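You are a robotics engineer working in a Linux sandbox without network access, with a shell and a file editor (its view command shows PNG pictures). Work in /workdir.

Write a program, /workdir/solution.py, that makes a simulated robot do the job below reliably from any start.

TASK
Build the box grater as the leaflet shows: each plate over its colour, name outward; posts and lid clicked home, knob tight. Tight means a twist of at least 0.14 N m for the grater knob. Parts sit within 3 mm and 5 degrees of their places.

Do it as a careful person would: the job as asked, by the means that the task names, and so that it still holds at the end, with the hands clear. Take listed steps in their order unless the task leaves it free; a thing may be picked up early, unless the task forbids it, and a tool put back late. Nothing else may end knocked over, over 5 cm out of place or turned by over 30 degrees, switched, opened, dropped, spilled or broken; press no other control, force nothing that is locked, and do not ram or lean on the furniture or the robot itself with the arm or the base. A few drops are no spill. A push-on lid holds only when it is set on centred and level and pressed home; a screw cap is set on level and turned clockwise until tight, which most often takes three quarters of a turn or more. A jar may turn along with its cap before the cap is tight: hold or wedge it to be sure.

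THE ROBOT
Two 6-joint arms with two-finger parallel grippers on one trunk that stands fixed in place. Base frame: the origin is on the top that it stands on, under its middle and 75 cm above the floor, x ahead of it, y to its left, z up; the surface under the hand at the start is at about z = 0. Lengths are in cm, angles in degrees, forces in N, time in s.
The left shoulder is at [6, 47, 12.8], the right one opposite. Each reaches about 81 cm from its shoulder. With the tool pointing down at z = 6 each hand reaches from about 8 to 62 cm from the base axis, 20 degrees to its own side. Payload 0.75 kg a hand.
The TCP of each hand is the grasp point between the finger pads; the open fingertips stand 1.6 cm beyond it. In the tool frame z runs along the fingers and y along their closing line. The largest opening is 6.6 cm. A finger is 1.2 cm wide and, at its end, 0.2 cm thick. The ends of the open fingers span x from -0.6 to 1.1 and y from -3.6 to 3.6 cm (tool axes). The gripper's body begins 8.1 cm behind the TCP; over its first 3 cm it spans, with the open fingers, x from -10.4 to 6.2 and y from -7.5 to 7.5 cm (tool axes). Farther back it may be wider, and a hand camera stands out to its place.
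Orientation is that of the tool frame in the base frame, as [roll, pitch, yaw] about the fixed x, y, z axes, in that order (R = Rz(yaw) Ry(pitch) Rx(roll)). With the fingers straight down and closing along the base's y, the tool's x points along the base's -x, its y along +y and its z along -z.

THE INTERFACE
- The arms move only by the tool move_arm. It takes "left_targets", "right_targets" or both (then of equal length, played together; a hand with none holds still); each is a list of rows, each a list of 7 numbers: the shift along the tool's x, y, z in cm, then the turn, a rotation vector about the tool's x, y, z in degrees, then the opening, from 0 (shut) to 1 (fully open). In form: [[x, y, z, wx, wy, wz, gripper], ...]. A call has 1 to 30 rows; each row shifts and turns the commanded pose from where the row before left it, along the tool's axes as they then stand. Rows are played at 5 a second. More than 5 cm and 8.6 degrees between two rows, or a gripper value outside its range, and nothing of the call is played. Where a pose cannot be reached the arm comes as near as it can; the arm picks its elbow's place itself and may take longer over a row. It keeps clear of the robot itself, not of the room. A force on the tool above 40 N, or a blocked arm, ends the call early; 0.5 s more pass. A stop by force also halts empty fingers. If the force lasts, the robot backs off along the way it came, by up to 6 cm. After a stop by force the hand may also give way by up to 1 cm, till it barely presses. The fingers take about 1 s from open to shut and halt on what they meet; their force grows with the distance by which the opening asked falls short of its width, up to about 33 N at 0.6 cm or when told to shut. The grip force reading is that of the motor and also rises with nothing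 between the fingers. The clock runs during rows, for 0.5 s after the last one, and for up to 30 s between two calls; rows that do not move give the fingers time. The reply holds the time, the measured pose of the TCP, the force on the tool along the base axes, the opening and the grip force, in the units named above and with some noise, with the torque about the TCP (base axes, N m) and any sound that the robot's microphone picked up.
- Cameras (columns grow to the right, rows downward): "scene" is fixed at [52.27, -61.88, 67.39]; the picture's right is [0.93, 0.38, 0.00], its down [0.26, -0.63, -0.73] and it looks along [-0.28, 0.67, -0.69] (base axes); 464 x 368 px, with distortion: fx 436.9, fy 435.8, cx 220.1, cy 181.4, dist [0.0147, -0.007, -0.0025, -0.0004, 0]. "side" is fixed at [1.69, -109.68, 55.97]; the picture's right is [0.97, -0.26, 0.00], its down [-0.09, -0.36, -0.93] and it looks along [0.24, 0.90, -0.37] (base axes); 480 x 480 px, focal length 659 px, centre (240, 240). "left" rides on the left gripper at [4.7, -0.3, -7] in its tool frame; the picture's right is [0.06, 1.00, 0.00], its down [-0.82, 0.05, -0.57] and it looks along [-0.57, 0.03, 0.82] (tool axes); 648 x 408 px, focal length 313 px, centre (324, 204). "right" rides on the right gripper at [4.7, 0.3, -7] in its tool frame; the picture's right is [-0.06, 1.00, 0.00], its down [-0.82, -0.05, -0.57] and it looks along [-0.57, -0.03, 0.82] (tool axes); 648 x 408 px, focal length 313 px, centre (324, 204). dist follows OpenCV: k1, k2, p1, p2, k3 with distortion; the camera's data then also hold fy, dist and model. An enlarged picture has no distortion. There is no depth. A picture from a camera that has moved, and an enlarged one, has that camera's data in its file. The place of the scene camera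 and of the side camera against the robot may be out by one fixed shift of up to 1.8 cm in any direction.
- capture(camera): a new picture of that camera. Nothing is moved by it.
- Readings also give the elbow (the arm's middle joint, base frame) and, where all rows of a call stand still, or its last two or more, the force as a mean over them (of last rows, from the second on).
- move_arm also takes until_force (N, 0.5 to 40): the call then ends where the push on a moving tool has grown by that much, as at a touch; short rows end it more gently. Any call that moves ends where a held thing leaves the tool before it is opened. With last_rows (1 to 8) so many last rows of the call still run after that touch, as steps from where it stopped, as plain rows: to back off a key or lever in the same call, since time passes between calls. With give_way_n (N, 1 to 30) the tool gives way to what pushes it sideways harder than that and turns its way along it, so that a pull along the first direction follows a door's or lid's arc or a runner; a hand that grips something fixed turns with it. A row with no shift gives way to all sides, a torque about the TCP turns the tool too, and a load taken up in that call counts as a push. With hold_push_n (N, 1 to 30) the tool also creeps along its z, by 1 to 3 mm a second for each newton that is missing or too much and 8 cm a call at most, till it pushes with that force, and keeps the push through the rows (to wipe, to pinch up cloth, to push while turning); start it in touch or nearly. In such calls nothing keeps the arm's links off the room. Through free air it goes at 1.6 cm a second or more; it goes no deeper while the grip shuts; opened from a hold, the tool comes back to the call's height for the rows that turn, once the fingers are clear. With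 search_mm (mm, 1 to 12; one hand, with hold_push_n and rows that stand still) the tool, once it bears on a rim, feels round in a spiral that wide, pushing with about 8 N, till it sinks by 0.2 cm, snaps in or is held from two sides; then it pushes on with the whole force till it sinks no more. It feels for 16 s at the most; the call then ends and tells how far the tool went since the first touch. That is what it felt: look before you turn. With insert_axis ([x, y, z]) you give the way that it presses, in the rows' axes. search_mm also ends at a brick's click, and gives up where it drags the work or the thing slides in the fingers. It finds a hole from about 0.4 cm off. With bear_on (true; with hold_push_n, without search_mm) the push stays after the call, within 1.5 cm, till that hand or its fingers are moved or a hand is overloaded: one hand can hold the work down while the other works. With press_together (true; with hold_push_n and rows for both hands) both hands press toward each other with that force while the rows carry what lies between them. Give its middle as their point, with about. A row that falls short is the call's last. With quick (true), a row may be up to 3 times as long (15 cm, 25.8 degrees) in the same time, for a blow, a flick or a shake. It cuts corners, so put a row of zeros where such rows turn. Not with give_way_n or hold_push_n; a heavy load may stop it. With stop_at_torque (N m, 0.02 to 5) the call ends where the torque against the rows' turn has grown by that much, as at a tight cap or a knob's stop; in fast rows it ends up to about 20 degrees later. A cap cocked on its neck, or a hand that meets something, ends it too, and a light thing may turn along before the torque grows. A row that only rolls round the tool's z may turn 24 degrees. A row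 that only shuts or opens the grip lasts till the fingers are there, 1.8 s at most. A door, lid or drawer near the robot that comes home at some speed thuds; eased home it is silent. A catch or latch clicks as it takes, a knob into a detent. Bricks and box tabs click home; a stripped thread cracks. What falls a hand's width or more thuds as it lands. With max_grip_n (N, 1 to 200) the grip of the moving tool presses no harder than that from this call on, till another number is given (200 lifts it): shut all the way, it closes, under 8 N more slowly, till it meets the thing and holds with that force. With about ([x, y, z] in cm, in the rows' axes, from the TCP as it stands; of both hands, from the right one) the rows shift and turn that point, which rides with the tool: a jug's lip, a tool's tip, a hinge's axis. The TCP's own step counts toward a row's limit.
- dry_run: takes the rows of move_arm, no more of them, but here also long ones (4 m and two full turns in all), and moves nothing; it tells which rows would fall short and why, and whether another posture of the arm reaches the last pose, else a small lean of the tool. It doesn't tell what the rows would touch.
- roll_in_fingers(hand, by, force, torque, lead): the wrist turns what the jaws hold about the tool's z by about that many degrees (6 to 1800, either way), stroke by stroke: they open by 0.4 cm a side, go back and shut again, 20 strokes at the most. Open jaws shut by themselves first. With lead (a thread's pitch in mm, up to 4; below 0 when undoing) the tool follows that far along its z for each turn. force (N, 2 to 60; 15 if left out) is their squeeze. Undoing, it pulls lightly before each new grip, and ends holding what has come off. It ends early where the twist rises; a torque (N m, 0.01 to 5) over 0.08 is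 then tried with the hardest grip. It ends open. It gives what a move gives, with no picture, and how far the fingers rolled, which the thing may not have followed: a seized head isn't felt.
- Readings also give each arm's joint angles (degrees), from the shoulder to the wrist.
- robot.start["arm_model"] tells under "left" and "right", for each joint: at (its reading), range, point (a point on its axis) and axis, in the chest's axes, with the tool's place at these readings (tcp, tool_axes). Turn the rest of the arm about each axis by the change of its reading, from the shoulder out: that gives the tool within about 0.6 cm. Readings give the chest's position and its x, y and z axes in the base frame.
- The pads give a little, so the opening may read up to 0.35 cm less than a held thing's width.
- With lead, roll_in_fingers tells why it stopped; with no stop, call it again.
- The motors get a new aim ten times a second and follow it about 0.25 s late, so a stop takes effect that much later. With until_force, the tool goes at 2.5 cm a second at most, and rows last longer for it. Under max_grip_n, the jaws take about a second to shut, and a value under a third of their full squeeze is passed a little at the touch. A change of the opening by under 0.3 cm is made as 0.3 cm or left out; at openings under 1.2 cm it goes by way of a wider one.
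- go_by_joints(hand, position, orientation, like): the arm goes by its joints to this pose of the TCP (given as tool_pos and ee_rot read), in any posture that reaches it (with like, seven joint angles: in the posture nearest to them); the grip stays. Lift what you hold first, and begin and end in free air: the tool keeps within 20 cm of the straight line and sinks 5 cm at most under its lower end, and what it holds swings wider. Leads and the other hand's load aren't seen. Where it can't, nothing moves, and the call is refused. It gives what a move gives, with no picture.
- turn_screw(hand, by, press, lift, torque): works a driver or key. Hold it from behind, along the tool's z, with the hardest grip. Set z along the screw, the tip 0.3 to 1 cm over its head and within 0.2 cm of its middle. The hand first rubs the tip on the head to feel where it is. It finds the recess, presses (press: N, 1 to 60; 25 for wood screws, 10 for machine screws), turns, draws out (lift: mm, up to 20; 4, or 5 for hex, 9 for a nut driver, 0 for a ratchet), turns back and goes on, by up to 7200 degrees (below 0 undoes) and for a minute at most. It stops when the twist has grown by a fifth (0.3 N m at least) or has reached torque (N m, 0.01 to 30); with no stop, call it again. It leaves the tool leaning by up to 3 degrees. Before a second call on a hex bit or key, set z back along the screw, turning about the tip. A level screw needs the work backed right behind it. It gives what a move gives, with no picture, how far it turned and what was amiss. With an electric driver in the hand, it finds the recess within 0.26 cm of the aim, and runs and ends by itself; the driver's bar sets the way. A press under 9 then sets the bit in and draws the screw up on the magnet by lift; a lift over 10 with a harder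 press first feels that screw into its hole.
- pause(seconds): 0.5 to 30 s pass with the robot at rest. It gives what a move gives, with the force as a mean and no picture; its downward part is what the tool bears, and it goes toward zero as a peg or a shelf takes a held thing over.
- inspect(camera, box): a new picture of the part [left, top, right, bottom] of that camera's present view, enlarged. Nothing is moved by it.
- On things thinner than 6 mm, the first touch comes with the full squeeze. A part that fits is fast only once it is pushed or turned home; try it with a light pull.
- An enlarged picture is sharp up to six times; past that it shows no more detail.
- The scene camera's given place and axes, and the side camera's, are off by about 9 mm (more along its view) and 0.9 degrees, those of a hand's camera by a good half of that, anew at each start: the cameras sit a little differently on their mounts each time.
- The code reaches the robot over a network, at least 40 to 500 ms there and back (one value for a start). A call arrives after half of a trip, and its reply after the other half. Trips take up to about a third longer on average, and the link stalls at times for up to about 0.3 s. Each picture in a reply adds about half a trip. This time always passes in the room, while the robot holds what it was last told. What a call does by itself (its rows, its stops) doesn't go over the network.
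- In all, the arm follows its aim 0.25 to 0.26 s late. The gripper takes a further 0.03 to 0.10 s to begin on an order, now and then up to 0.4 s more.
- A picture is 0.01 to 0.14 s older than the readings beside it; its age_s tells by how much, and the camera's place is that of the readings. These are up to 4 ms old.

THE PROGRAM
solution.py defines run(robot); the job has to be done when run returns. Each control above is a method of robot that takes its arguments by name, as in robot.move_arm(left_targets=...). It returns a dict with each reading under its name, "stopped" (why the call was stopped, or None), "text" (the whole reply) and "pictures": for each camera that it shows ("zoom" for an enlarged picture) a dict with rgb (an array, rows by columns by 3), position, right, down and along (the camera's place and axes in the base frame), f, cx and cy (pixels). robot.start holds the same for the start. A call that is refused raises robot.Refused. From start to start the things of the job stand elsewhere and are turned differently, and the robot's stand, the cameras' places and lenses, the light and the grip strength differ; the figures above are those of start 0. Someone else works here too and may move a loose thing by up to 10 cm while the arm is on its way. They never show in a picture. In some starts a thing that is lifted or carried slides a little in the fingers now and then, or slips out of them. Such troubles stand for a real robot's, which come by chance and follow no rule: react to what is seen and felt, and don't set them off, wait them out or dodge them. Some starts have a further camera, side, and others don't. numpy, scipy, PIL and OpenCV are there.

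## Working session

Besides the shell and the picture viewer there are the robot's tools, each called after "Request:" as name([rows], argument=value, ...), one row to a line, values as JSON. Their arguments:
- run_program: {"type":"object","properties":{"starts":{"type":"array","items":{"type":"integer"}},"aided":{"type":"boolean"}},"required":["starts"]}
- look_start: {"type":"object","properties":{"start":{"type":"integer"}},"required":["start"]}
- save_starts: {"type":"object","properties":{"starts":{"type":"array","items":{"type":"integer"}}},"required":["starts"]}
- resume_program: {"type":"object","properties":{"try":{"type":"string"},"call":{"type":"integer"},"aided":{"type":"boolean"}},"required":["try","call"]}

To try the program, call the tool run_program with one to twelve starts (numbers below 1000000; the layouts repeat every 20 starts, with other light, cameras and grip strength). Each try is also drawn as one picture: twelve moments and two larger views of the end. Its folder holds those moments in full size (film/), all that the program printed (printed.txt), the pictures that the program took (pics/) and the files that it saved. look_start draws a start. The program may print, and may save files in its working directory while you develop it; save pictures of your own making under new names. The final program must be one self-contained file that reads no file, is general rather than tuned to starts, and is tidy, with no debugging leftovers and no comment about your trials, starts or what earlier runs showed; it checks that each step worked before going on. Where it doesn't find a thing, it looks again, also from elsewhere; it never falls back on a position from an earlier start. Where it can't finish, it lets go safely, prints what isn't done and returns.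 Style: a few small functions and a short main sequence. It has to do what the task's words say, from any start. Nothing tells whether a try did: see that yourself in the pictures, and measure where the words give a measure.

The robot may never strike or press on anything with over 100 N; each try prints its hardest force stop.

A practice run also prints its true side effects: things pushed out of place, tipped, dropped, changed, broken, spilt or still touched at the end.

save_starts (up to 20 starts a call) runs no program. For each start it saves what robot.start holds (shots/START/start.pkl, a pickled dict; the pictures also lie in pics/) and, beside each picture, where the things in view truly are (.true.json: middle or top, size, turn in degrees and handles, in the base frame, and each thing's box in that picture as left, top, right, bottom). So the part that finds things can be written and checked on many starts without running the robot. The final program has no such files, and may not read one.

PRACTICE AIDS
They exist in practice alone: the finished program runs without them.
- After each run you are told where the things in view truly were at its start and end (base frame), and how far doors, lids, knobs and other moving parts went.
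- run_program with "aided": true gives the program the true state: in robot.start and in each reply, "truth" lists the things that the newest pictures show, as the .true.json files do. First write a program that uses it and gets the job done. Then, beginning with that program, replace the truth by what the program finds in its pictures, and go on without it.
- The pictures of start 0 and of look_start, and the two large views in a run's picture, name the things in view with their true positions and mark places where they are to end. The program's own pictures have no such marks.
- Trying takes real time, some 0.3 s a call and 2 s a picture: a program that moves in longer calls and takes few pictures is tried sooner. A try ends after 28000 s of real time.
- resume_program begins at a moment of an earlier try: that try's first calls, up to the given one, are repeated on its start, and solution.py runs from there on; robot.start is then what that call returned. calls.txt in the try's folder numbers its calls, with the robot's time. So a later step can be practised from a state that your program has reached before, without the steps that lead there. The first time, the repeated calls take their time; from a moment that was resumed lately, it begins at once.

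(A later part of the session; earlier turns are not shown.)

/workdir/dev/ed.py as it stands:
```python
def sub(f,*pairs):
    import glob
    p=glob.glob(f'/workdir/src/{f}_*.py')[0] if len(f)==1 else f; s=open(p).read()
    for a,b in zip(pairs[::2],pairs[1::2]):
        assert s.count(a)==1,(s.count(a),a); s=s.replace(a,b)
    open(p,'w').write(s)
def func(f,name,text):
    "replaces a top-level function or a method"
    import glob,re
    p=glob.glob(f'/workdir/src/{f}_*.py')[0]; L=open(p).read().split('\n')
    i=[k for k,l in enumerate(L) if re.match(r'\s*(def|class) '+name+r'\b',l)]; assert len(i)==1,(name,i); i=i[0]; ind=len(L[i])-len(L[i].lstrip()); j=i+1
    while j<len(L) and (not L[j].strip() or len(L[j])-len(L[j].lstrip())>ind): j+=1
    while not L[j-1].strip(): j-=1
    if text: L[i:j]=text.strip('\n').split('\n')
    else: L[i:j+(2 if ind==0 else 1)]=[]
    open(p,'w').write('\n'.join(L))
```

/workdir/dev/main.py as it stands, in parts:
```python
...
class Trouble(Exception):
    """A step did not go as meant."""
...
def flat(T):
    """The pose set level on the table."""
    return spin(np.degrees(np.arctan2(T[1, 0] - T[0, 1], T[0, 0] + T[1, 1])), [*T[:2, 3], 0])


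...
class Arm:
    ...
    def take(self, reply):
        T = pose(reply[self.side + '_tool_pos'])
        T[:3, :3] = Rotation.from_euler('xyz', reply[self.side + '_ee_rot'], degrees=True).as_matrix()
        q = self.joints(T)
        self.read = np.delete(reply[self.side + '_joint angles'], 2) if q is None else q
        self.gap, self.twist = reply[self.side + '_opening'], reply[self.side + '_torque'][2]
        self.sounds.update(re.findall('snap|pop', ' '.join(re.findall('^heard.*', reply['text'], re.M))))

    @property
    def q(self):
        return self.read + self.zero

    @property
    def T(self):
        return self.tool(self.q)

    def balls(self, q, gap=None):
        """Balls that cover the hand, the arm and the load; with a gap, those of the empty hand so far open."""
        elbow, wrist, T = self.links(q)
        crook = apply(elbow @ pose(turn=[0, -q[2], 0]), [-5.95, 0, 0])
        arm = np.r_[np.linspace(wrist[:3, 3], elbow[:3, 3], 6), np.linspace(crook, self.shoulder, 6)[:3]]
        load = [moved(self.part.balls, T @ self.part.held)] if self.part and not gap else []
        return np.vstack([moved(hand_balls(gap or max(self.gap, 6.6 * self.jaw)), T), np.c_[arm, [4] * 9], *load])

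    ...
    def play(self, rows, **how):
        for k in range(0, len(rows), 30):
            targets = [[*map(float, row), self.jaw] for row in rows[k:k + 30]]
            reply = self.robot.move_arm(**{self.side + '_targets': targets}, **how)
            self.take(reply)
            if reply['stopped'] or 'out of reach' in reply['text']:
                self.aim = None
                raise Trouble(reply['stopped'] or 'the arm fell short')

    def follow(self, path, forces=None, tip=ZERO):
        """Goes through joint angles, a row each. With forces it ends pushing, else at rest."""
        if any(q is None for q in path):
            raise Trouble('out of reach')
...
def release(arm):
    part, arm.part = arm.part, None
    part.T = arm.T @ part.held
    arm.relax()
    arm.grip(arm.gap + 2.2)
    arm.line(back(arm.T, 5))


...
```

```bash
cd /workdir && cat src/a_geometry.py src/b_parts.py && cat dev/off.py && cat dev/build.py && ls dev && ls runs 2>/dev/null | tail -30; ls
```

```text
"""Builds the box grater in the leaflet's order: posts, plates, lid, knob.

The hand cameras find each part by matching a model of its edges. One hand carries the part
while the other looks at it over its place; it is then eased in, pressed home and checked.
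Lengths are in cm, angles in degrees, forces in N; poses are 4 x 4 matrices.
"""
import re
from collections import namedtuple
from contextlib import suppress
from itertools import product, takewhile
from operator import itemgetter

import cv2
import numpy as np
from numpy.linalg import inv, norm
from scipy.optimize import least_squares
from scipy.spatial import ConvexHull
from scipy.spatial.transform import Rotation


class Trouble(Exception):
    """A step did not go as meant."""


# ---------------------------------------------------------------- geometry

ZERO = np.zeros(3)
DOWN = np.array([0, 0, -1.0])
first = itemgetter(0)


def rot(turn):
    return cv2.Rodrigues(np.radians(np.asarray(turn, float)))[0]


def pose(shift=ZERO, turn=ZERO):
    T = np.eye(4)
    T[:3, :3], T[:3, 3] = rot(turn), shift
    return T


def unpose(T):
    """The shift and the rotation vector of a pose, as six numbers."""
    return np.concatenate([T[:3, 3], np.degrees(cv2.Rodrigues(T[:3, :3])[0][:, 0])])


def spin(angle, shift=ZERO):
    return pose(shift, [0, 0, angle])


def lift(T, height):
    return pose([0, 0, height]) @ T


def back(T, distance):
    return T @ pose([0, 0, -distance])


def flat(T):
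    """The pose set level on the table."""
    return spin(np.degrees(np.arctan2(T[1, 0] - T[0, 1], T[0, 0] + T[1, 1])), [*T[:2, 3], 0])


def hand(point, azimuth, tilt):
    """A tool pose at a point: fingers down, the hand leaning by tilt toward its camera's azimuth."""
    return spin(azimuth, point) @ pose(turn=[0, tilt, 0]) @ np.diag([1, -1, -1, 1])


def apply(T, points):
    return np.asarray(points, float) @ T[:3, :3].T + T[:3, 3]


def lattice(xs, ys, zs):
    return np.array(list(product(xs, ys, zs)), float)


def between(A, B, n):
    step = unpose(inv(A) @ B)
    return [A @ pose(step[:3] * f, step[3:] * f) for f in np.arange(1, n + 1) / n]


def doubt(spread, at=np.eye(4)):
    """The covariance of a small motion with these spreads along and about the axes of a frame."""
    R = at[:3, :3]
    A = np.block([[R, np.radians(np.cross(at[:3, 3], R.T).T)], [0 * R, R]])
    return A @ np.diag(np.square(spread)) @ A.T


# A solid is convex: an array of planes, all of them negative inside it.

def block(hx, hy, z0, z1, x=0, y=0):
    return np.array([[1, 0, 0, -x - hx], [-1, 0, 0, x - hx], [0, 1, 0, -y - hy],
                     [0, -1, 0, y - hy], [0, 0, 1, -z1], [0, 0, -1, z0]], float)


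def drum(radius, z0, z1):
    sides = [[np.cos(a), np.sin(a), 0, -.96 * radius] for a in np.arange(12) * np.pi / 6]
    return np.array(sides + [[0, 0, 1, -z1], [0, 0, -1, z0]])


def hull(points):
    return np.unique(ConvexHull(points).equations.round(6), axis=0)


def placed(solids, T):
    return [planes @ inv(T) for planes in solids]


def hidden(points, eye, solids, grow=-.01):
    """Which points a solid hides from the eye."""
    out = np.zeros(len(points), bool)
    for planes in solids:
        slope = (eye - points) @ planes[:, :3].T + 1e-9
        cut = (grow - points @ planes[:, :3].T - planes[:, 3]) / slope
        out |= np.where(slope < 0, cut, 0).max(1).clip(0) < np.where(slope > 0, cut, 1).min(1).clip(None, 1)
    return out


def room(balls, solids):
    """The least distance of balls (x, y, z, radius) from solids."""
    planes, starts = np.concatenate(solids), np.cumsum([0] + [len(s) for s in solids[:-1]])
    return (np.maximum.reduceat(balls[:, :3] @ planes[:, :3].T + planes[:, 3], starts, 1) - balls[:, 3:]).min()


def apart(a, b):
    """The least distance between two sets of balls."""
    return (norm(a[:, None, :3] - b[:, :3], axis=2) - a[:, None, 3] - b[:, 3]).min()


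def moved(balls, T):
    return np.column_stack([apply(T, balls[:, :3]), balls[:, 3]])


# ---------------------------------------------------------------- the parts

def loop(points):
    return list(zip(points, np.roll(points, -1, 0)))


def rect(hx, hy, z, x=0, y=0):
    return loop([(x - hx, y - hy, z), (x + hx, y - hy, z), (x + hx, y + hy, z), (x - hx, y + hy, z)])


def ring(radius, z, n=16):
    return loop([apply(spin(360 * k / n), [1.013 * radius, 0, z]) for k in range(n)])


def uprights(edges, z):
    return [(a, (a[0], a[1], z)) for a, _ in edges]


def fourfold(edges):
    return [apply(spin(90 * k), edge) for k in range(4) for edge in edges]


class Shape:
    """Edges to look for, solids that hide them, round stretches on the z axis, and solids to keep clear of."""

    def __init__(self, edges, solids, bulk, drums=(), piece=2.0):
        cuts = [np.linspace(a, b, int(np.ceil(norm(b - a) / piece)) + 1) for a, b in np.array(edges, float)]
        self.edges = np.array([pair for cut in cuts for pair in zip(cut, cut[1:])])
        self.solids, self.bulk, self.drums = solids + [drum(*d) for d in drums], bulk, drums

    def outline(self, eye):
        """The edges, with the flanks that the round stretches show to the eye."""
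        far, azimuth = np.hypot(*eye[:2]), np.degrees(np.arctan2(eye[1], eye[0]))
        flanks = [apply(spin(azimuth + side * np.degrees(np.arccos(r / far))), [(r, 0, z), (r, 0, (z0 + z1) / 2)])
                  for r, z0, z1 in self.drums if r < far for side in (-1, 1) for z in (z0, z1)]
        return np.array([*self.edges, *flanks])

    def plus(self, other, T):
        """This shape with another one standing on it."""
        drums = [*self.drums, *[(r, z0 + T[2, 3], z1 + T[2, 3]) for r, z0, z1 in other.drums]]
        return Shape([*self.edges, *apply(T, other.edges)], self.solids + placed(other.solids, T),
                     self.bulk + placed(other.bulk, T), drums)


RIB = [(.9, -.3, 16), (.5, -.3, 16), (.5, .3, 16), (.9, .3, 16), (.9, .9, 16), (.3, .9, 16)]
BASE = Shape(rect(6.6, 6.6, 2.95) + rect(3.02, 3.02, 2.95)
             + fourfold(rect(.94, .94, 2.95, 4.5, 4.5) + [rect(.65, 2.8, 3.02, 5.96)[k] for k in (0, 2, 3)]
                        + [((6.6, y, 2.9), (6.6, y, .4)) for y in (-2.8, 2.8, 6.58)]),
             [block(6.58, 6.58, 0, 2.95)], [block(6.6, 6.6, 0, 3)])
POST = Shape(fourfold([((.88, .88, 0), (.88, .88, 16)), ((.88, -.88, .04), (.88, .88, .04)), *zip(RIB, RIB[1:])]
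                      + [((.9, y, 1.6), (.9, y, 16)) for y in (-.3, .3)] + [((.88, -.88, 1.58), (.88, .88, 1.58))]),
             [block(.5, .5, 0, 16), block(.87, .87, .05, 1.6)]
             + [block(.28, .28, 0, 16, x, y) for x, y in product((-.59, .59), repeat=2)],
             [block(.9, .9, 0, 16)], piece=1.6)
LABEL = [(.59, -2.33, 11.42), (.59, 2.33, 11.42), (.59, 2.33, 12.58), (.59, -2.33, 12.58)]
PLATE = Shape(rect(.57, 3.22, 12.97) + uprights(rect(.57, 3.22, 12.97), 11.2) + rect(.58, 3.22, 11.2) + loop(LABEL)
              + rect(.18, 3.93, .02) + uprights(rect(.18, 3.93, .02), 12.9) + rect(.18, 3.15, .82)[1::2]
              + rect(.18, .33, 12.95, 0, -3.6) + rect(.18, .33, 12.95, 0, 3.6),
              [block(.56, 3.2, 11.22, 12.95), block(.17, 3.92, .03, 12.9)], [block(.6, 3.95, 0, 13)], piece=1.6)
LID = Shape(rect(5.77, 5.77, 1.28) + rect(5.79, 5.79, .02) + uprights(rect(5.78, 5.78, 1.28), 0)
            + ring(1.3, 1.32) + ring(1.3, 2.97) + ring(1.17, 3.1) + ring(.34, 4.3, 8),
            [block(5.75, 5.75, .03, 1.26)], [block(5.8, 5.8, 0, 1.3), block(1.3, 1.3, 1.3, 4.3)],
            [(1.3, 1.3, 2.95), (.4, 3.1, 4.25)])
KNOB = Shape(ring(.55, 0, 8) + ring(1.3, .02) + ring(1.3, 1.25) + ring(2.35, 1.9) + ring(2.35, 3.35) + ring(1.85, 3.8),
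             [drum(1.85, 2, 3.78)], [block(2.4, 2.4, 0, 3.8)], [(1.3, .03, 1.25), (2.35, 1.93, 3.33)])
SHEET = [(0, -21, 0), (0, 21, 0), (15.3, 21, 26.5), (15.3, -21, 26.5)]
LEAFLET = Shape(loop(SHEET), [], [hull([(x + d, y, z) for x, _, z in SHEET for d in (-1.5, 40) for y in (-90, 22)])])
POST_SLOTS = [pose([0, y, .8]) for y in (7.5, 2.5, -2.5, -7.5)]
POST_RACK = Shape(rect(2, 10, 2.8), [block(1.95, 9.95, 0, 2.75)], [])
for slot in POST_SLOTS:
    POST_RACK = POST_RACK.plus(POST, slot)

SIDES = ['blue', 'yellow', 'red', 'orange']     # the base's colours, anticlockwise from its x axis
SQUARE = (0, 90, 180, 270)
Grasp = namedtuple('Grasp', 'T width')


class Part:
    """A thing to find and handle. T is its pose, or None while that is unknown; held, its pose in the hand.

    marks: points on it with their colour; body: points that fill it; turns: its symmetries;
    rests: ways in which it may stand; falls: ways in which it may lie after a fall;
    grasps: holds that can put it in place; spares: holds that can only pass it on.
    """

    def __init__(self, name, shape, marks, body, rests, falls=(), turns=(0,), grasps=(), spares=(), girth=1.4):
        self.name, self.shape, self.marks, self.turns = name, shape, marks, [spin(a) for a in turns]
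        self.rests, self.falls, self.grasps, self.spares = rests, list(falls), list(grasps), list(spares)
        self.balls = np.column_stack([body, np.full(len(body), girth)])
        self.middle, self.T, self.last, self.held, self.tried = np.mean(body, 0), None, None, None, []


def grasps(height, width, azimuths, tilts, short=0, y=0):
    return [Grasp(back(hand([0, y, height], a, t), short), width) for t in tilts for a in azimuths]


def turned(T, azimuths):
    return [spin(a) @ T for a in azimuths]


def lying(middle, height, tilts, step):
    """Poses of a part that has tipped over, with that point of its axis at this height."""
    tipped = [pose([0, 0, height], [0, tilt, 0]) @ pose([0, 0, -middle]) for tilt in tilts]
    return [P for T in tipped for P in turned(T, range(0, 360, step))]


def new_base():
    marks = [(apply(spin(a), lattice([5.6, 6.3], [-2, 0, 2], [3])), colour) for a, colour in zip(SQUARE, SIDES)]
    marks.append((np.concatenate([apply(spin(a), lattice([4.2], [-3.3, -2, 0, 2], [3])) for a in SQUARE]), 'dark'))
    return Part('base', BASE, marks, lattice([-6, 6], [-6, 6], [0, 3]), turned(pose(), range(0, 360, 6)),
                grasps=[Grasp(spin(a) @ hand([4.8, 0, 3], b, 0), 3.6) for a in SQUARE for b in (90, 270)])


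def new_post_rack():
    return Part('post rack', POST_RACK, [(lattice([-1.5, 1.5], [-9, -5, 0, 5, 9], [2.8]), 'grey')],
                lattice([0], [-8, 8], [2, 16]), turned(pose(), range(-30, 31, 3)))


def new_leaflet():
    face = np.array([(.577 * z, y, z) for y in range(-20, 21, 4) for z in (1, 5, 9, 13)])
    return Part('leaflet', LEAFLET, [(face, 'grey')], face, turned(pose(), range(-6, 7, 2)))


def new_post():
    body = lattice([0], [0], range(1, 16, 2))
    return Part('post', POST, [(body, 'any')], body, turned(pose([0, 0, .8]), range(0, 90, 10)),
                lying(8, 1.3, [90], 4) + lying(8, 3.3, [78, 102], 6) + lying(8, 8.5, [17, 35], 10), SQUARE,
                grasps(5.5, 1.8, SQUARE, (55, 50, 60)) + grasps(8.5, 1.8, SQUARE, (40, 25))
                + grasps(5.5, 1.8, SQUARE, (60, 70), .9) + grasps(8.5, 1.8, SQUARE, (60, 70), .9),
                [g for z in (13, 10, 2) for g in grasps(z, 1.8, SQUARE, (90, 70, 110), .8)])


def new_plate(colour):
    top, flanks = lattice([-.3, .3], [-2.8, -1, 1, 2.8], [12.9]), lattice([0], [-3.5, 3.5], [5, 7, 9, 11])
    pinches = [Grasp(hand([0, y, 11.9], a, 90) @ spin(b) @ pose(turn=[0, lean, 0]) @ pose([0, 0, -1.55]), 2.1)
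               for lean in (0, -20, 20, -35, 35) for y in (-2.2, 2.2) for a in (0, 180) for b in (90, 270)]
    rims = [g for z in (2, 6) for a, y in ((90, 3), (270, -3)) for g in grasps(z, .4, [a], [90], y=y)]
    return Part(colour + ' plate', PLATE, [(top, colour), (flanks, colour)],
                lattice([0], [-2.8, 0, 2.8], [1, 3.7, 6.5, 9.2, 12]), turned(pose([0, 0, .8]), range(150, 211, 5)),
                lying(6.5, .8, [90], 6) + lying(6.5, 3.5, [90, 60, 30], 12), [0],
                grasps(12, 1.2, (270, 90), (10, 15, 20, 25, 30, 0)), pinches + grasps(.8, .4, (90, 270), [180]) + rims)


def new_lid():
    spots = [-4.8, -1.6, 1.6, 4.8]
    return Part('lid', LID, [(lattice(spots, spots, [1.3]), 'dark')], lattice(spots, spots, [.7]),
                turned(pose([0, 0, .6]), range(0, 90, 4)), lying(0, 2, [15], 12) + lying(1.3, 2.6, [180, 155], 12),
                SQUARE, grasps(3.05, 2.6, range(0, 360, 15), (45, 35, 25)),
                [Grasp(spin(a) @ hand([5.2, 0, .65], 0, 90) @ spin(b), 1.3) for a in SQUARE for b in (90, 270)])


def new_knob():
    spots = [-1.3, 0, 1.3]
    return Part('knob', KNOB, [(lattice(spots, spots, [2.6]), 'green')], lattice([0], [0], [1.5, 2.3]),
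                [pose([0, 0, .4]), pose([0, 0, 4.2], [180, 0, 0])], lying(2.6, 2.7, [90, 55], 20), range(0, 360, 20),
                grasps(3, 4.7, range(0, 360, 30), (45, 30, 0)),
                grasps(1.9, 4.7, range(0, 360, 30), (180, 160, 140)) + grasps(2.6, 4.7, range(0, 360, 30), [90]), 2.4)


import sys; sys.path.insert(0,'/workdir/dev')
from main import *
import pickle,glob
np.set_printoptions(precision=2, suppress=True, linewidth=200)
def load(run,n):
    f=glob.glob(f'/workdir/runs/{run}/v{n:03d}.pkl')[0]; p,C,s=pickle.load(open(f,'rb')); p['rgb']=cv2.imdecode(p['rgb'],1); v=View(p,C,s); v.n=n; return v
def overlay(v, shape, T, others=(), im=None, col=(255,0,255)):
    im = np.ascontiguousarray(v.rgb[..., ::-1]) if im is None else im; E = visible(shape, v, T, others)
    for a, b in (v.pixel(apply(T, E)) * 16 if len(E) else []):
        cv2.line(im, tuple(a.astype(int)), tuple(b.astype(int)), col, 1, cv2.LINE_AA, 4)
    return im
def sheet(ims,cols=2,out='/workdir/dev/m1.png',scale=1):
    ims=[cv2.resize(i,(int(648*scale),int(408*scale)),interpolation=cv2.INTER_AREA) for i in ims]; ims+=[0*ims[0]]*(-len(ims)%cols)
    cv2.imwrite(out,np.vstack([np.hstack(ims[k:k+cols]) for k in range(0,len(ims),cols)]))
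if __name__=='__main__':
    ims=[]
    for a in sys.argv[2:]:
        if ':' in a: run,a=a.split(':')
        o=sorted(glob.glob(f'/workdir/runs/{run}/o{int(a.rstrip("r")):03d}*.jpg')) if not a.endswith('r') else []
        ims+=[cv2.imread(f) for f in o] or [np.ascontiguousarray(load(run,int(a.rstrip('r'))).rgb[...,::-1])]
    c=int(sys.argv[1]); sheet(ims,c,scale=min(1,2.4/c))
import types,time
_m=sys.modules['sol']=types.ModuleType('sol')
for _c in (Arm, Cell, Part, Shape, Grasp, Fit): setattr(_m,_c.__name__,_c)
def state(run,st):
    c=Cell.__new__(Cell); c.__dict__,res,n=pickle.load(open(glob.glob(f'/workdir/runs/{run}/s{st:02d}.pkl')[0],'rb'))
    for p in c.parts[1:]:
        new = new_plate(p.name.split()[0]) if 'plate' in p.name else new_post() if p.name == 'post' else new_lid() if p.name == 'lid' else new_knob()
        p.__dict__ = dict(new.__dict__, T=p.T, last=p.last, held=p.held)
    return c,res
"build.py [hooks] [extra files] [run:step] [tries=N]"
import glob,sys,os,re
text=''.join(open(f).read() for f in sorted(glob.glob('/workdir/src/*.py')))
open('/workdir/dev/main.py','w').write(text)
for f in sys.argv[1:]:
    if ':' in f:
        run,step=f.split(':'); run=os.path.basename(glob.glob(f'/workdir/runs/{run}')[0]); text+=f'_RESUME = ({run!r}, {step})\n'
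        print(run,[l for l in open(f'/workdir/runs/{run}/log.txt') if f'STEP {step} ' in l])
    elif '=' in f: text,n=re.subn(r'^TRIES = \d+','TRIES = '+f.split('=')[1],text,flags=re.M); assert n==1
    else: text+=open('/workdir/dev/'+f+'.py').read()
open('/workdir/solution.py','w').write(text); compile(text,'solution.py','exec'); print(text.count('\n'),'lines')
__pycache__
build.py
collect.py
drop.py
dropped.py
e1.py
e10.py
e2.py
e3.py
e4.py
e5.py
e6.py
e60.py
e61.py
e62.py
e63.py
e7.py
e8.py
e9.py
ed.py
err.pkl
forget.py
hooks.py
job.py
kin.py
leaf.py
lg
lib.py
m1.png
m2.png
main.py
meas.py
mont.py
mot.py
off.py
only_survey.py
plot.py
probe.py
s1_1.pkl
stop.py
t1.py
t10.py
t11.py
t12.py
t13.py
t14.py
t15.py
t16.py
t17.pkl
t17.py
t18.pkl
t18.py
t19.py
t2.py
t20.py
t21.py
t22.pkl
t22.py
t23.py
t24.py
t25.pkl
t25.py
t26.py
t27.py
t28.py
t3.py
t4.py
t5.py
t6.py
t7.py
t8.py
t9.py
tab.py
tum.py
tum2.pkl
tum2.py
vis.py
060_start10
060_start11
060_start12
060_start13
060_start15
060_start3
060_start5
060_start6
060_start7
060_start9
061_start102
061_start104
061_start108
061_start114
061_start116
061_start117
061_start118
061_start119
062_start121
062_start122
062_start123
062_start124
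062_start125
062_start126
062_start127
062_start128
062_start129
062_start130
062_start131
062_start139
dev
pics
runs
shots
solution.py
src
src_059
start0
```

```bash
cd /workdir && cat dev/hooks.py | head -120; grep -n -i "trouble\|STEP\|left the\|slip" runs/062_start131/log.txt | cut -c1-220 | head -60
```

```text
# ================================================================ development hooks
import pickle as _pk, time as _tm, sys as _sys
np.set_printoptions(precision=2, suppress=True, linewidth=200)
_log = open('log.txt', 'w'); _N = {'pic': 0, 'call': 0, 'step': 0, 't': 0}
def say(*a, loud=False):
    print(f"[{_N['call']} {_N['t']:.0f}s]", *a, file=_log, flush=True)
    if loud: print(f"[{_N['call']} {_N['t']:.0f}s]", *a, flush=True)
class _Robot:
    def __init__(s, r): s.r = r; s.start = r.start; s.Refused = r.Refused
    def __getattr__(s, name):
        if name.startswith('__'): raise AttributeError(name)
        def call(**k):
            out = getattr(s.r, name)(**k); _N['call'] += 1; _N['t'] = out.get('time', _N['t'])
            for a in ('left', 'right'): _N[a] = out.get(a + '_gripper_force', _N.get(a))
            x = [l[:260] for l in out['text'].split('\n') if not l.startswith(('left_', 'right_', 'chest', 'time', 'stops so', 'hardest press', 'head pan', 'left joints', 'right joints'))]
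            if name in ('move_arm', 'go_by_joints') and (x or out['stopped']): say('   !', x)
            return out
        return call
_NAMES = {id(BASE): 'base', id(POST): 'post', id(PLATE): 'plate', id(LID): 'lid', id(KNOB): 'knob', id(POST_RACK): 'rack', id(LEAFLET): 'leaflet'}
def overlay(v, shape, T, others=()):
    im = np.ascontiguousarray(v.rgb[..., ::-1]); E = visible(shape, v, T, others)
    for a, b in (v.pixel(apply(T, E)) * 16 if len(E) else []):
        cv2.line(im, tuple(a.astype(int)), tuple(b.astype(int)), (255, 0, 255), 1, cv2.LINE_AA, 4)
    return im
_fit, _snap, _find, _attempt, _run, _tap, _push, _take, _rec, _ls = fit, Arm.snap, find, attempt, run, tap, push, take, recover, least_squares
def snap(self, *a, **k):
    v = _snap(self, *a, **k); _N['pic'] += 1; v.n = _N['pic']
    _pk.dump(({'rgb': cv2.imencode('.png', v.rgb)[1], 'f': v.f, 'cx': v.centre[0] + .5, 'cy': v.centre[1] + .5}, v.C, v.screens), open(f'v{v.n:03d}.pkl', 'wb')); return v
Arm.snap = snap
def fit(shape, views, T, cov, others=(), **k):
    F = _fit(shape, views, T, cov, others, **k); who = _sys._getframe(1).f_code.co_name
    f = _sys._getframe(1)
    while f.f_code.co_name in ('match', 'held_fit', 'trial', '<listcomp>', '<genexpr>'): f = f.f_back
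    who = f.f_code.co_name
    if who not in ('find', 'find_fallen'):
        name = _NAMES.get(id(shape), 'grater'); say('  fit', who, name, [v.n for v in views], unpose(inv(T) @ F.T), round(F.share, 2), F.count, 'at', F.T[:3, 3])
        for v in views if who not in ('measure', 'align') else (): cv2.imwrite(f'o{v.n:03d}_{who}_{name}.jpg', overlay(v, shape, F.T, others), [1, 88])
    return F
def find(cell, part, view, spot, *a):
    t = _tm.process_time(); T = _find(cell, part, view, spot, *a)
    say('  find', part.name, view.n, spot, None if T is None else unpose(T), round(_tm.process_time() - t, 1)); return T
_ff = find_fallen
def find_fallen(cell, part, views, T, reach):
    t = _tm.process_time(); P, m = _ff(cell, part, views, T, reach)
    say('  fallen', part.name, [v.n for v in views], apply(T, part.middle), '->', apply(P, part.middle), 'z', P[:3, 2], round(m, 1), round(_tm.process_time() - t, 1))
    for v in views: cv2.imwrite(f'o{v.n:03d}_fallen.jpg', overlay(v, part.shape, P, cell.screens(part)), [1, 88])
    return P, m
def least_squares(*a, **k):
    r = _ls(*a, **k); say('cal', r.x, abs(r.fun[24:]).reshape(-1, 6).max(1)); return r
def push(arm, steps):
    _push(arm, steps); say('  push', unpose(inv(steps[-1][0]) @ arm.T @ arm.part.held), steps[-1][1][2], 'z', round((arm.T @ arm.part.held)[2, 3], 2))
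def take(cell, arm, part, grasp):
    T = part.T @ grasp.T; say(' take', part.name, arm.side, 'z', T[:3, 2], 'x', T[:3, 0]); _take(cell, arm, part, grasp); say('  gap', arm.gap, 'grip', _N.get(arm.side))
_roll = Arm.roll
def roll(self, angle, pace, **how):
    try: _roll(self, angle, pace, **how)
    finally: say('  roll', round(self.q[5]), self.twist, self.T[:3, 3])
Arm.roll = roll
def attempt(cell, step, *args):
    if step is press_again:
        if _RESUME and _N['step'] < _RESUME[1]: return
        return _attempt(cell, step)
    _N['step'] += 1; name = getattr(args[0], 'name', '') if args else ''
    if _RESUME and _N['step'] < _RESUME[1]: return _RESULTS.get(_N['step'])
    say('STEP', _N['step'], step.__name__, name); _save(cell)
    def wrapped(cell, *args):
        robots = [a.robot for a in cell.arms]
        try: return step(cell, *args)
        except Exception as e:
            say('TROUBLE', step.__name__, name, repr(e)[:160], loud=True); raise
    _RESULTS[_N['step']] = _attempt(cell, wrapped, *args); return _RESULTS[_N['step']]
_RESUME, _RESULTS = None, {}
_mod = _sys.modules['sol'] = type(_sys)('sol')
for _c in (Arm, Cell, Part, Shape, Grasp, Fit): _c.__module__ = 'sol'; setattr(_mod, _c.__name__, _c)
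def _save(cell):
    r = cell.left.robot
    for a in cell.arms: a.robot = None
    _pk.dump((cell.__dict__, _RESULTS, dict(_N)), open(f"s{_N['step']:02d}.pkl", 'wb'))
    for a in cell.arms: a.robot = r
_init = Cell.__init__
def _cell(self, robot):
    if not _RESUME: return _init(self, robot)
    self.__dict__, res, n = _pk.load(open(f'/workdir/runs/{_RESUME[0]}/s{_RESUME[1]:02d}.pkl', 'rb')); _RESULTS.update(res); _N.update(n, step=0)
    self.__dict__.setdefault('sounds', set()); self.__dict__.setdefault('tops', []); self.__dict__.setdefault('leaflet', new_leaflet())
    for a in self.arms: a.robot = robot; a.sounds = self.sounds
    for p in self.parts[1:]:
        new = new_plate(p.name.split()[0]) if 'plate' in p.name else new_post() if p.name == 'post' else new_lid() if p.name == 'lid' else new_knob()
        p.__dict__ = dict(new.__dict__, T=p.T, last=p.last, held=p.held)
Cell.__init__ = _cell
_name = name_forward
def name_forward(view, T):
    side = np.sign(apply(inv(T), view.C[:3, 3])[0])
    say('  name', side, [np.median(view.read(view.hsv[1], view.pixel(apply(T, lattice([.6 * side], ys, [11.6, 12, 12.4]))))).round(2) for ys in (np.arange(-2, 2.1, .2), [-2.9, -2.7, 2.7, 2.9])])
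    return _name(view, T)
_hover = hover
def hover(cell, arm, T):
    say('  poke', arm.side, apply(T, FINGERTIP), 'z', T[:3, 2]); _hover(cell, arm, T)
_guide = Arm.guide
def guide(self, steps, tip=ZERO):
    try: _guide(self, steps, tip)
    finally:
        if _sys._getframe(1).f_code.co_name in ('press', 'enter_post', 'tighten', 'shove'): say('  guide', steps[-1][1][2], apply(self.T, tip) - apply(steps[-1][0], tip))
Arm.guide = guide
def recover(cell):
    try: _rec(cell)
    except Exception as e:
        say('TROUBLE in recover', repr(e)[:160], loud=True); raise
_hf = held_fit
def held_fit(cell, arm, views, spread):
    before = arm.part.held
    _pk.dump(([(v.n, v.C) for v in views], arm.T, before, spread, cell.screens(), arm.part.name), open(f'h{views[0].n:03d}.pkl', 'wb'))
    try: _hf(cell, arm, views, spread)
    finally:
        say('  held', unpose(arm.part.held @ inv(before)))
        for v in views: cv2.imwrite(f'o{v.n:03d}_held.jpg', overlay(v, arm.part.shape, arm.T @ arm.part.held, cell.screens()), [1, 88])
def run(robot):
    t = _tm.time()
    try: _run(_Robot(robot))
1:[0 0s] STEP 1 find_base 
28:[30 71s] STEP 2 survey 
54:[51 126s] STEP 3 place_base 
55:[51 126s] STEP 4 install post
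75:[68 170s] TROUBLE install post Trouble('the post is not over its place')
81:[86 249s]    ! ['stopped in row 8 (right hand): the held thing left the tool; the commanded pose is now the measured one']
82:[86 249s] TROUBLE install post Trouble('stopped in row 8 (right hand): the held thing left the tool; the commanded pose is now the measured one')
87:[110 332s] TROUBLE install post Trouble('the fingers missed the post')
114:[158 458s] STEP 5 install post
129:[181 512s] STEP 6 install post
135:[192 533s] TROUBLE install post Trouble('dropped on purpose')
139:[206 601s] TROUBLE install post Trouble('no hand can take the post')
142:[215 620s] TROUBLE install post Trouble('no hand can take the post')
145:[223 634s] TROUBLE install post Trouble('no hand can take the post')
148:[231 649s] TROUBLE install post Trouble('no hand can take the post')
151:[239 664s] TROUBLE install post Trouble('no hand can take the post')
154:[247 678s] TROUBLE install post Trouble('no hand can take the post')
157:[255 693s] TROUBLE install post Trouble('no hand can take the post')
160:[263 707s] TROUBLE install post Trouble('no hand can take the post')
163:[271 722s] TROUBLE install post Trouble('no hand can take the post')
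```

```bash
cd /workdir && sed -n 55,114p runs/062_start131/log.txt | cut -c1-220; grep -n "" runs/062_start131/calls.txt | sed -n 52,72p | cut -c1-200
```

```text
[51 126s] STEP 4 install post
[52 129s]  take post left z [ 0.03 -0.82 -0.57] x [-0.02  0.57 -0.82]
[55 136s]   fit confirm post [24] [-0.16 -0.06  0.02  1.43  0.02 -2.1 ] 1.0 63 at [45.18 17.    0.82]
[58 141s]   gap 1.71 grip 22.7
[62 151s]   fit measure post [25] [-0.23 -0.26 -0.   -0.46  0.08  0.14] 0.31 16 at [ 28.17 -17.78  10.09]
[62 151s]   fit measure post [25] [-0.3   1.53 -0.12  0.65  2.06 -0.25] 0.62 21 at [ 28.06 -16.01   9.85]
[62 151s]   fit measure post [25] [-0.38  0.05  0.06 -4.72  1.79 -0.31] 0.56 27 at [ 28.04 -18.85  10.42]
[62 151s]   fit measure post [25] [-0.17  2.98 -0.04  2.95  0.36 -0.17] 0.85 13 at [ 28.09 -13.17  10.68]
[62 151s]   fit measure post [25] [-0.41 -1.99 -0.15 -8.44  2.3  -0.28] 0.57 23 at [ 28.06 -21.92  12.01]
[62 151s]   fit measure post [25] [-0.26  2.76 -0.03  6.58  2.98 -0.1 ] 0.71 24 at [ 27.96 -12.24  11.77]
[62 151s]   held [ 0.96 -0.14 -2.52  0.31 17.95 -0.25]
[65 159s]   fit watch base [26] [ 0.04  0.12  0.01  0.05 -0.11  0.02] 0.96 67 at [ 32.41 -11.71   0.01]
[67 165s]   fit watch base [27] [ 0.08  0.04  0.02  0.03 -0.05 -0.08] 0.93 74 at [ 32.45 -11.79   0.02]
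[67 165s]   fit align post [26, 27] [ 0.19  0.64  0.42  5.08 -0.69  0.02] 0.67 58 at [ 28.14 -17.11   9.22]
[67 165s]   fit align post [26, 27] [ 0.73  0.95 -0.08  9.23 -1.91 -0.89] 0.61 74 at [ 28.69 -16.84   8.71]
[67 165s]   fit align post [26, 27] [ 0.06 -0.2  -0.86  2.68 -0.4   0.65] 0.54 78 at [ 28.06 -19.85   7.77]
[67 165s]   fit align post [26, 27] [-0.03  2.25  0.83 11.85 -0.12  0.41] 0.68 47 at [ 27.87 -14.26  10.81]
[67 165s]   fit align post [26, 27] [-0.12  0.28  0.61 -0.77  1.72 -2.28] 0.48 56 at [ 27.85 -20.42   8.9 ]
[67 165s]   fit align post [26, 27] [-0.09  0.15  0.79 -4.51  0.03  0.43] 0.73 37 at [ 27.79 -15.33  11.48]
[67 165s]   held [-1.09 -0.06 -0.37 -0.45 25.49 -0.05]
[68 170s] TROUBLE install post Trouble('the post is not over its place')
[75 188s]   fallen post [28, 29] [ 27.98 -16.28   9.4 ] -> [ 28.8  -17.93   4.29] z [ 0.   -1.   -0.01] 29.1 28.2
[79 223s]   fallen post [30, 31] [ 28.8  -17.93   4.29] -> [ 28.52 -17.65   3.92] z [ 0.   -1.   -0.01] 32.9 10.2
[79 223s]  take post right z [-0.04 -0.34 -0.94] x [-0.01  0.94 -0.34]
[82 241s]   fit confirm post [32] [-0.32 -0.02  0.11  0.41  1.55  3.44] 1.0 51 at [28.5  -9.76  4.3 ]
[85 246s]   gap 1.71 grip 22.7
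[86 249s]    ! ['stopped in row 8 (right hand): the held thing left the tool; the commanded pose is now the measured one']
[86 249s] TROUBLE install post Trouble('stopped in row 8 (right hand): the held thing left the tool; the commanded pose is now the measured one')
[93 265s]   fallen post [33, 34] [28.58 -9.79  8.  ] -> [ 28.86 -17.82   3.99] z [ 0. -1. -0.] 26.9 26.2
[97 299s]   fallen post [35, 36] [ 28.86 -17.82   3.99] -> [ 28.56 -19.61   3.49] z [-0.  1.  0.] 24.0 9.4
[97 299s]  take post right z [-0.71 -0.34 -0.62] x [ 0.26 -0.94  0.22]
[100 316s]   fit confirm post [37] [-0.25  0.56  0.24  0.94  0.    3.97] 0.95 73 at [ 28.01 -27.37   3.29]
[110 332s] TROUBLE install post Trouble('the fingers missed the post')
[116 349s]   fallen post [38, 39] [ 28.07 -19.37   3.39] -> [ 28.79 -18.44   4.32] z [-0.04  1.    0.01] 22.7 0.2
[120 357s]   fallen post [40, 41] [ 28.79 -18.44   4.32] -> [ 28.88 -17.62   3.99] z [ 0.04 -1.   -0.  ] 30.8 10.8
[120 357s]  take post right z [-0.01 -0.34 -0.94] x [-0.05  0.94 -0.34]
[123 375s]   fit confirm post [42] [-0.3  -0.02  0.04  0.26  1.75  2.45] 1.0 39 at [28.55 -9.66  4.3 ]
[128 383s]   gap 1.71 grip 22.6
[131 395s]   fit measure post [43] [-0.01 -0.05 -0.18  0.66 -0.47  0.12] 1.0 30 at [ 25.07 -14.3   27.51]
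[131 395s]   held [ 0.15 -0.16 -0.15  0.12 -0.47  0.66]
[131 395s]  take post left z [-0.38 -0.67  0.64] x [-0.33 -0.55 -0.77]
[135 406s]   fit confirm post [44] [ 1.13 -0.11 -0.07 -1.49 -2.47 -2.54] 0.94 62 at [ 25.22 -14.23  26.39]
[138 411s]   gap 1.71 grip 22.9
[143 423s]   fit measure post [45] [-0.03  0.02 -0.07  0.23 -0.27  0.  ] 1.0 33 at [ 27.99 -16.3    5.47]
[143 423s]   held [ 0.02  0.01  0.09  0.14  0.27 -0.18]
[146 430s]   fit watch base [46] [ 0.11  0.23 -0.    0.06 -0.03  1.91] 1.0 52 at [ 32.51 -11.48  -0.  ]
[148 436s]   fit watch base [47] [ 0.16  0.12  0.03 -0.02 -0.01  1.78] 1.0 56 at [ 32.57 -11.59   0.03]
[148 436s]   fit align post [46, 47] [ 0.45 -0.18  0.14 -0.18 -2.99  1.59] 0.97 156 at [ 28.05 -15.94   3.95]
[148 436s]   fit align post [46, 47] [ 0.45 -0.17  0.14 -0.18 -3.01  2.25] 0.97 157 at [ 28.04 -15.94   3.95]
[148 436s]   fit align post [46, 47] [  1.82  -0.17   0.47  -0.56 -18.     2.26] 0.97 157 at [ 28.04 -15.94   3.95]
[148 436s]   fit align post [46, 47] [-0.95 -0.16  0.18  0.2  11.98  2.22] 0.97 157 at [ 28.04 -15.93   3.95]
[148 436s]   fit align post [46, 47] [  2.75  -0.16   1.06  -0.35 -11.05  -0.54] 0.66 64 at [ 28.03 -16.24   4.04]
[148 436s]   fit align post [46, 47] [-1.4   0.41  0.19  2.54 23.17  1.1 ] 0.8 152 at [ 27.47 -14.97   4.06]
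[148 436s]   held [ 0.    0.17 -0.2  -1.32  2.99 -0.88]
[152 450s]   guide -3.0 [-0.02  0.11 -0.1 ]
[153 452s]   guide -10.0 [-0.   -0.07  0.34]
[154 453s]    ! ['heard: snap']
[154 453s]   guide -16.0 [-0.03  0.03  0.25]
[158 458s]   fit confirm post [48] [-0.39  0.03 -0.04 -0.19  0.6  -0.17] 1.0 44 at [ 28.19 -16.56   1.51]
[158 458s] STEP 5 install post
52:52 129.3 s move_arm
53:53 130.7 s move_arm
54:54 135.5 s move_arm
55:55 135.7 s capture
56:56 137.9 s move_arm
57:57 139.6 s move_arm
58:58 140.9 s move_arm
59:59 143.4 s move_arm
60:60 150.3 s move_arm
61:61 151.2 s move_arm
62:62 151.4 s capture
63:63 154.2 s move_arm
64:64 159.0 s move_arm
65:65 159.3 s inspect
66:66 164.9 s move_arm
67:67 165.1 s inspect
68:68 170.3 s move_arm
69:69 171.6 s move_arm
70:70 173.8 s move_arm
71:71 179.7 s move_arm
72:72 182.7 s move_arm
```

```bash
cd /workdir/dev && cat > e64.py <<'EOF'
from ed import *
sub('d', """            if reply['stopped'] or 'out of reach' in reply['text']:
                self.aim = None
                raise Trouble(reply['stopped'] or 'the arm fell short')
""", """            if reply['stopped'] or 'out of reach' in reply['text']:
                self.aim = None
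                raise Trouble(reply['stopped'] or 'the arm fell short')
            if self.slipped:
                self.aim = None
                raise Trouble(f'the {self.part.name} has slipped out')
""", """    def balls(self, q, gap=None):
""", """    @property
    def slipped(self):
        return self.part and self.gap < .6 * self.width

    def balls(self, q, gap=None):
""")
sub('f', """        part = arm.part
        if part and arm.gap < .6 * arm.width:
            part.last, arm.part = flat(arm.T @ part.held), None
""", """        if arm.slipped:
            arm.part.last, arm.part = flat(arm.T @ arm.part.held), None
""")
EOF
python3 e64.py && cd .. && grep -n "slipped" src/*.py && python3 dev/build.py hooks
```

```text
src/d_arms.py:98:    def slipped(self):
src/d_arms.py:125:            if self.slipped:
src/d_arms.py:127:                raise Trouble(f'the {self.part.name} has slipped out')
src/f_job.py:436:        if arm.slipped:
1608 lines
```

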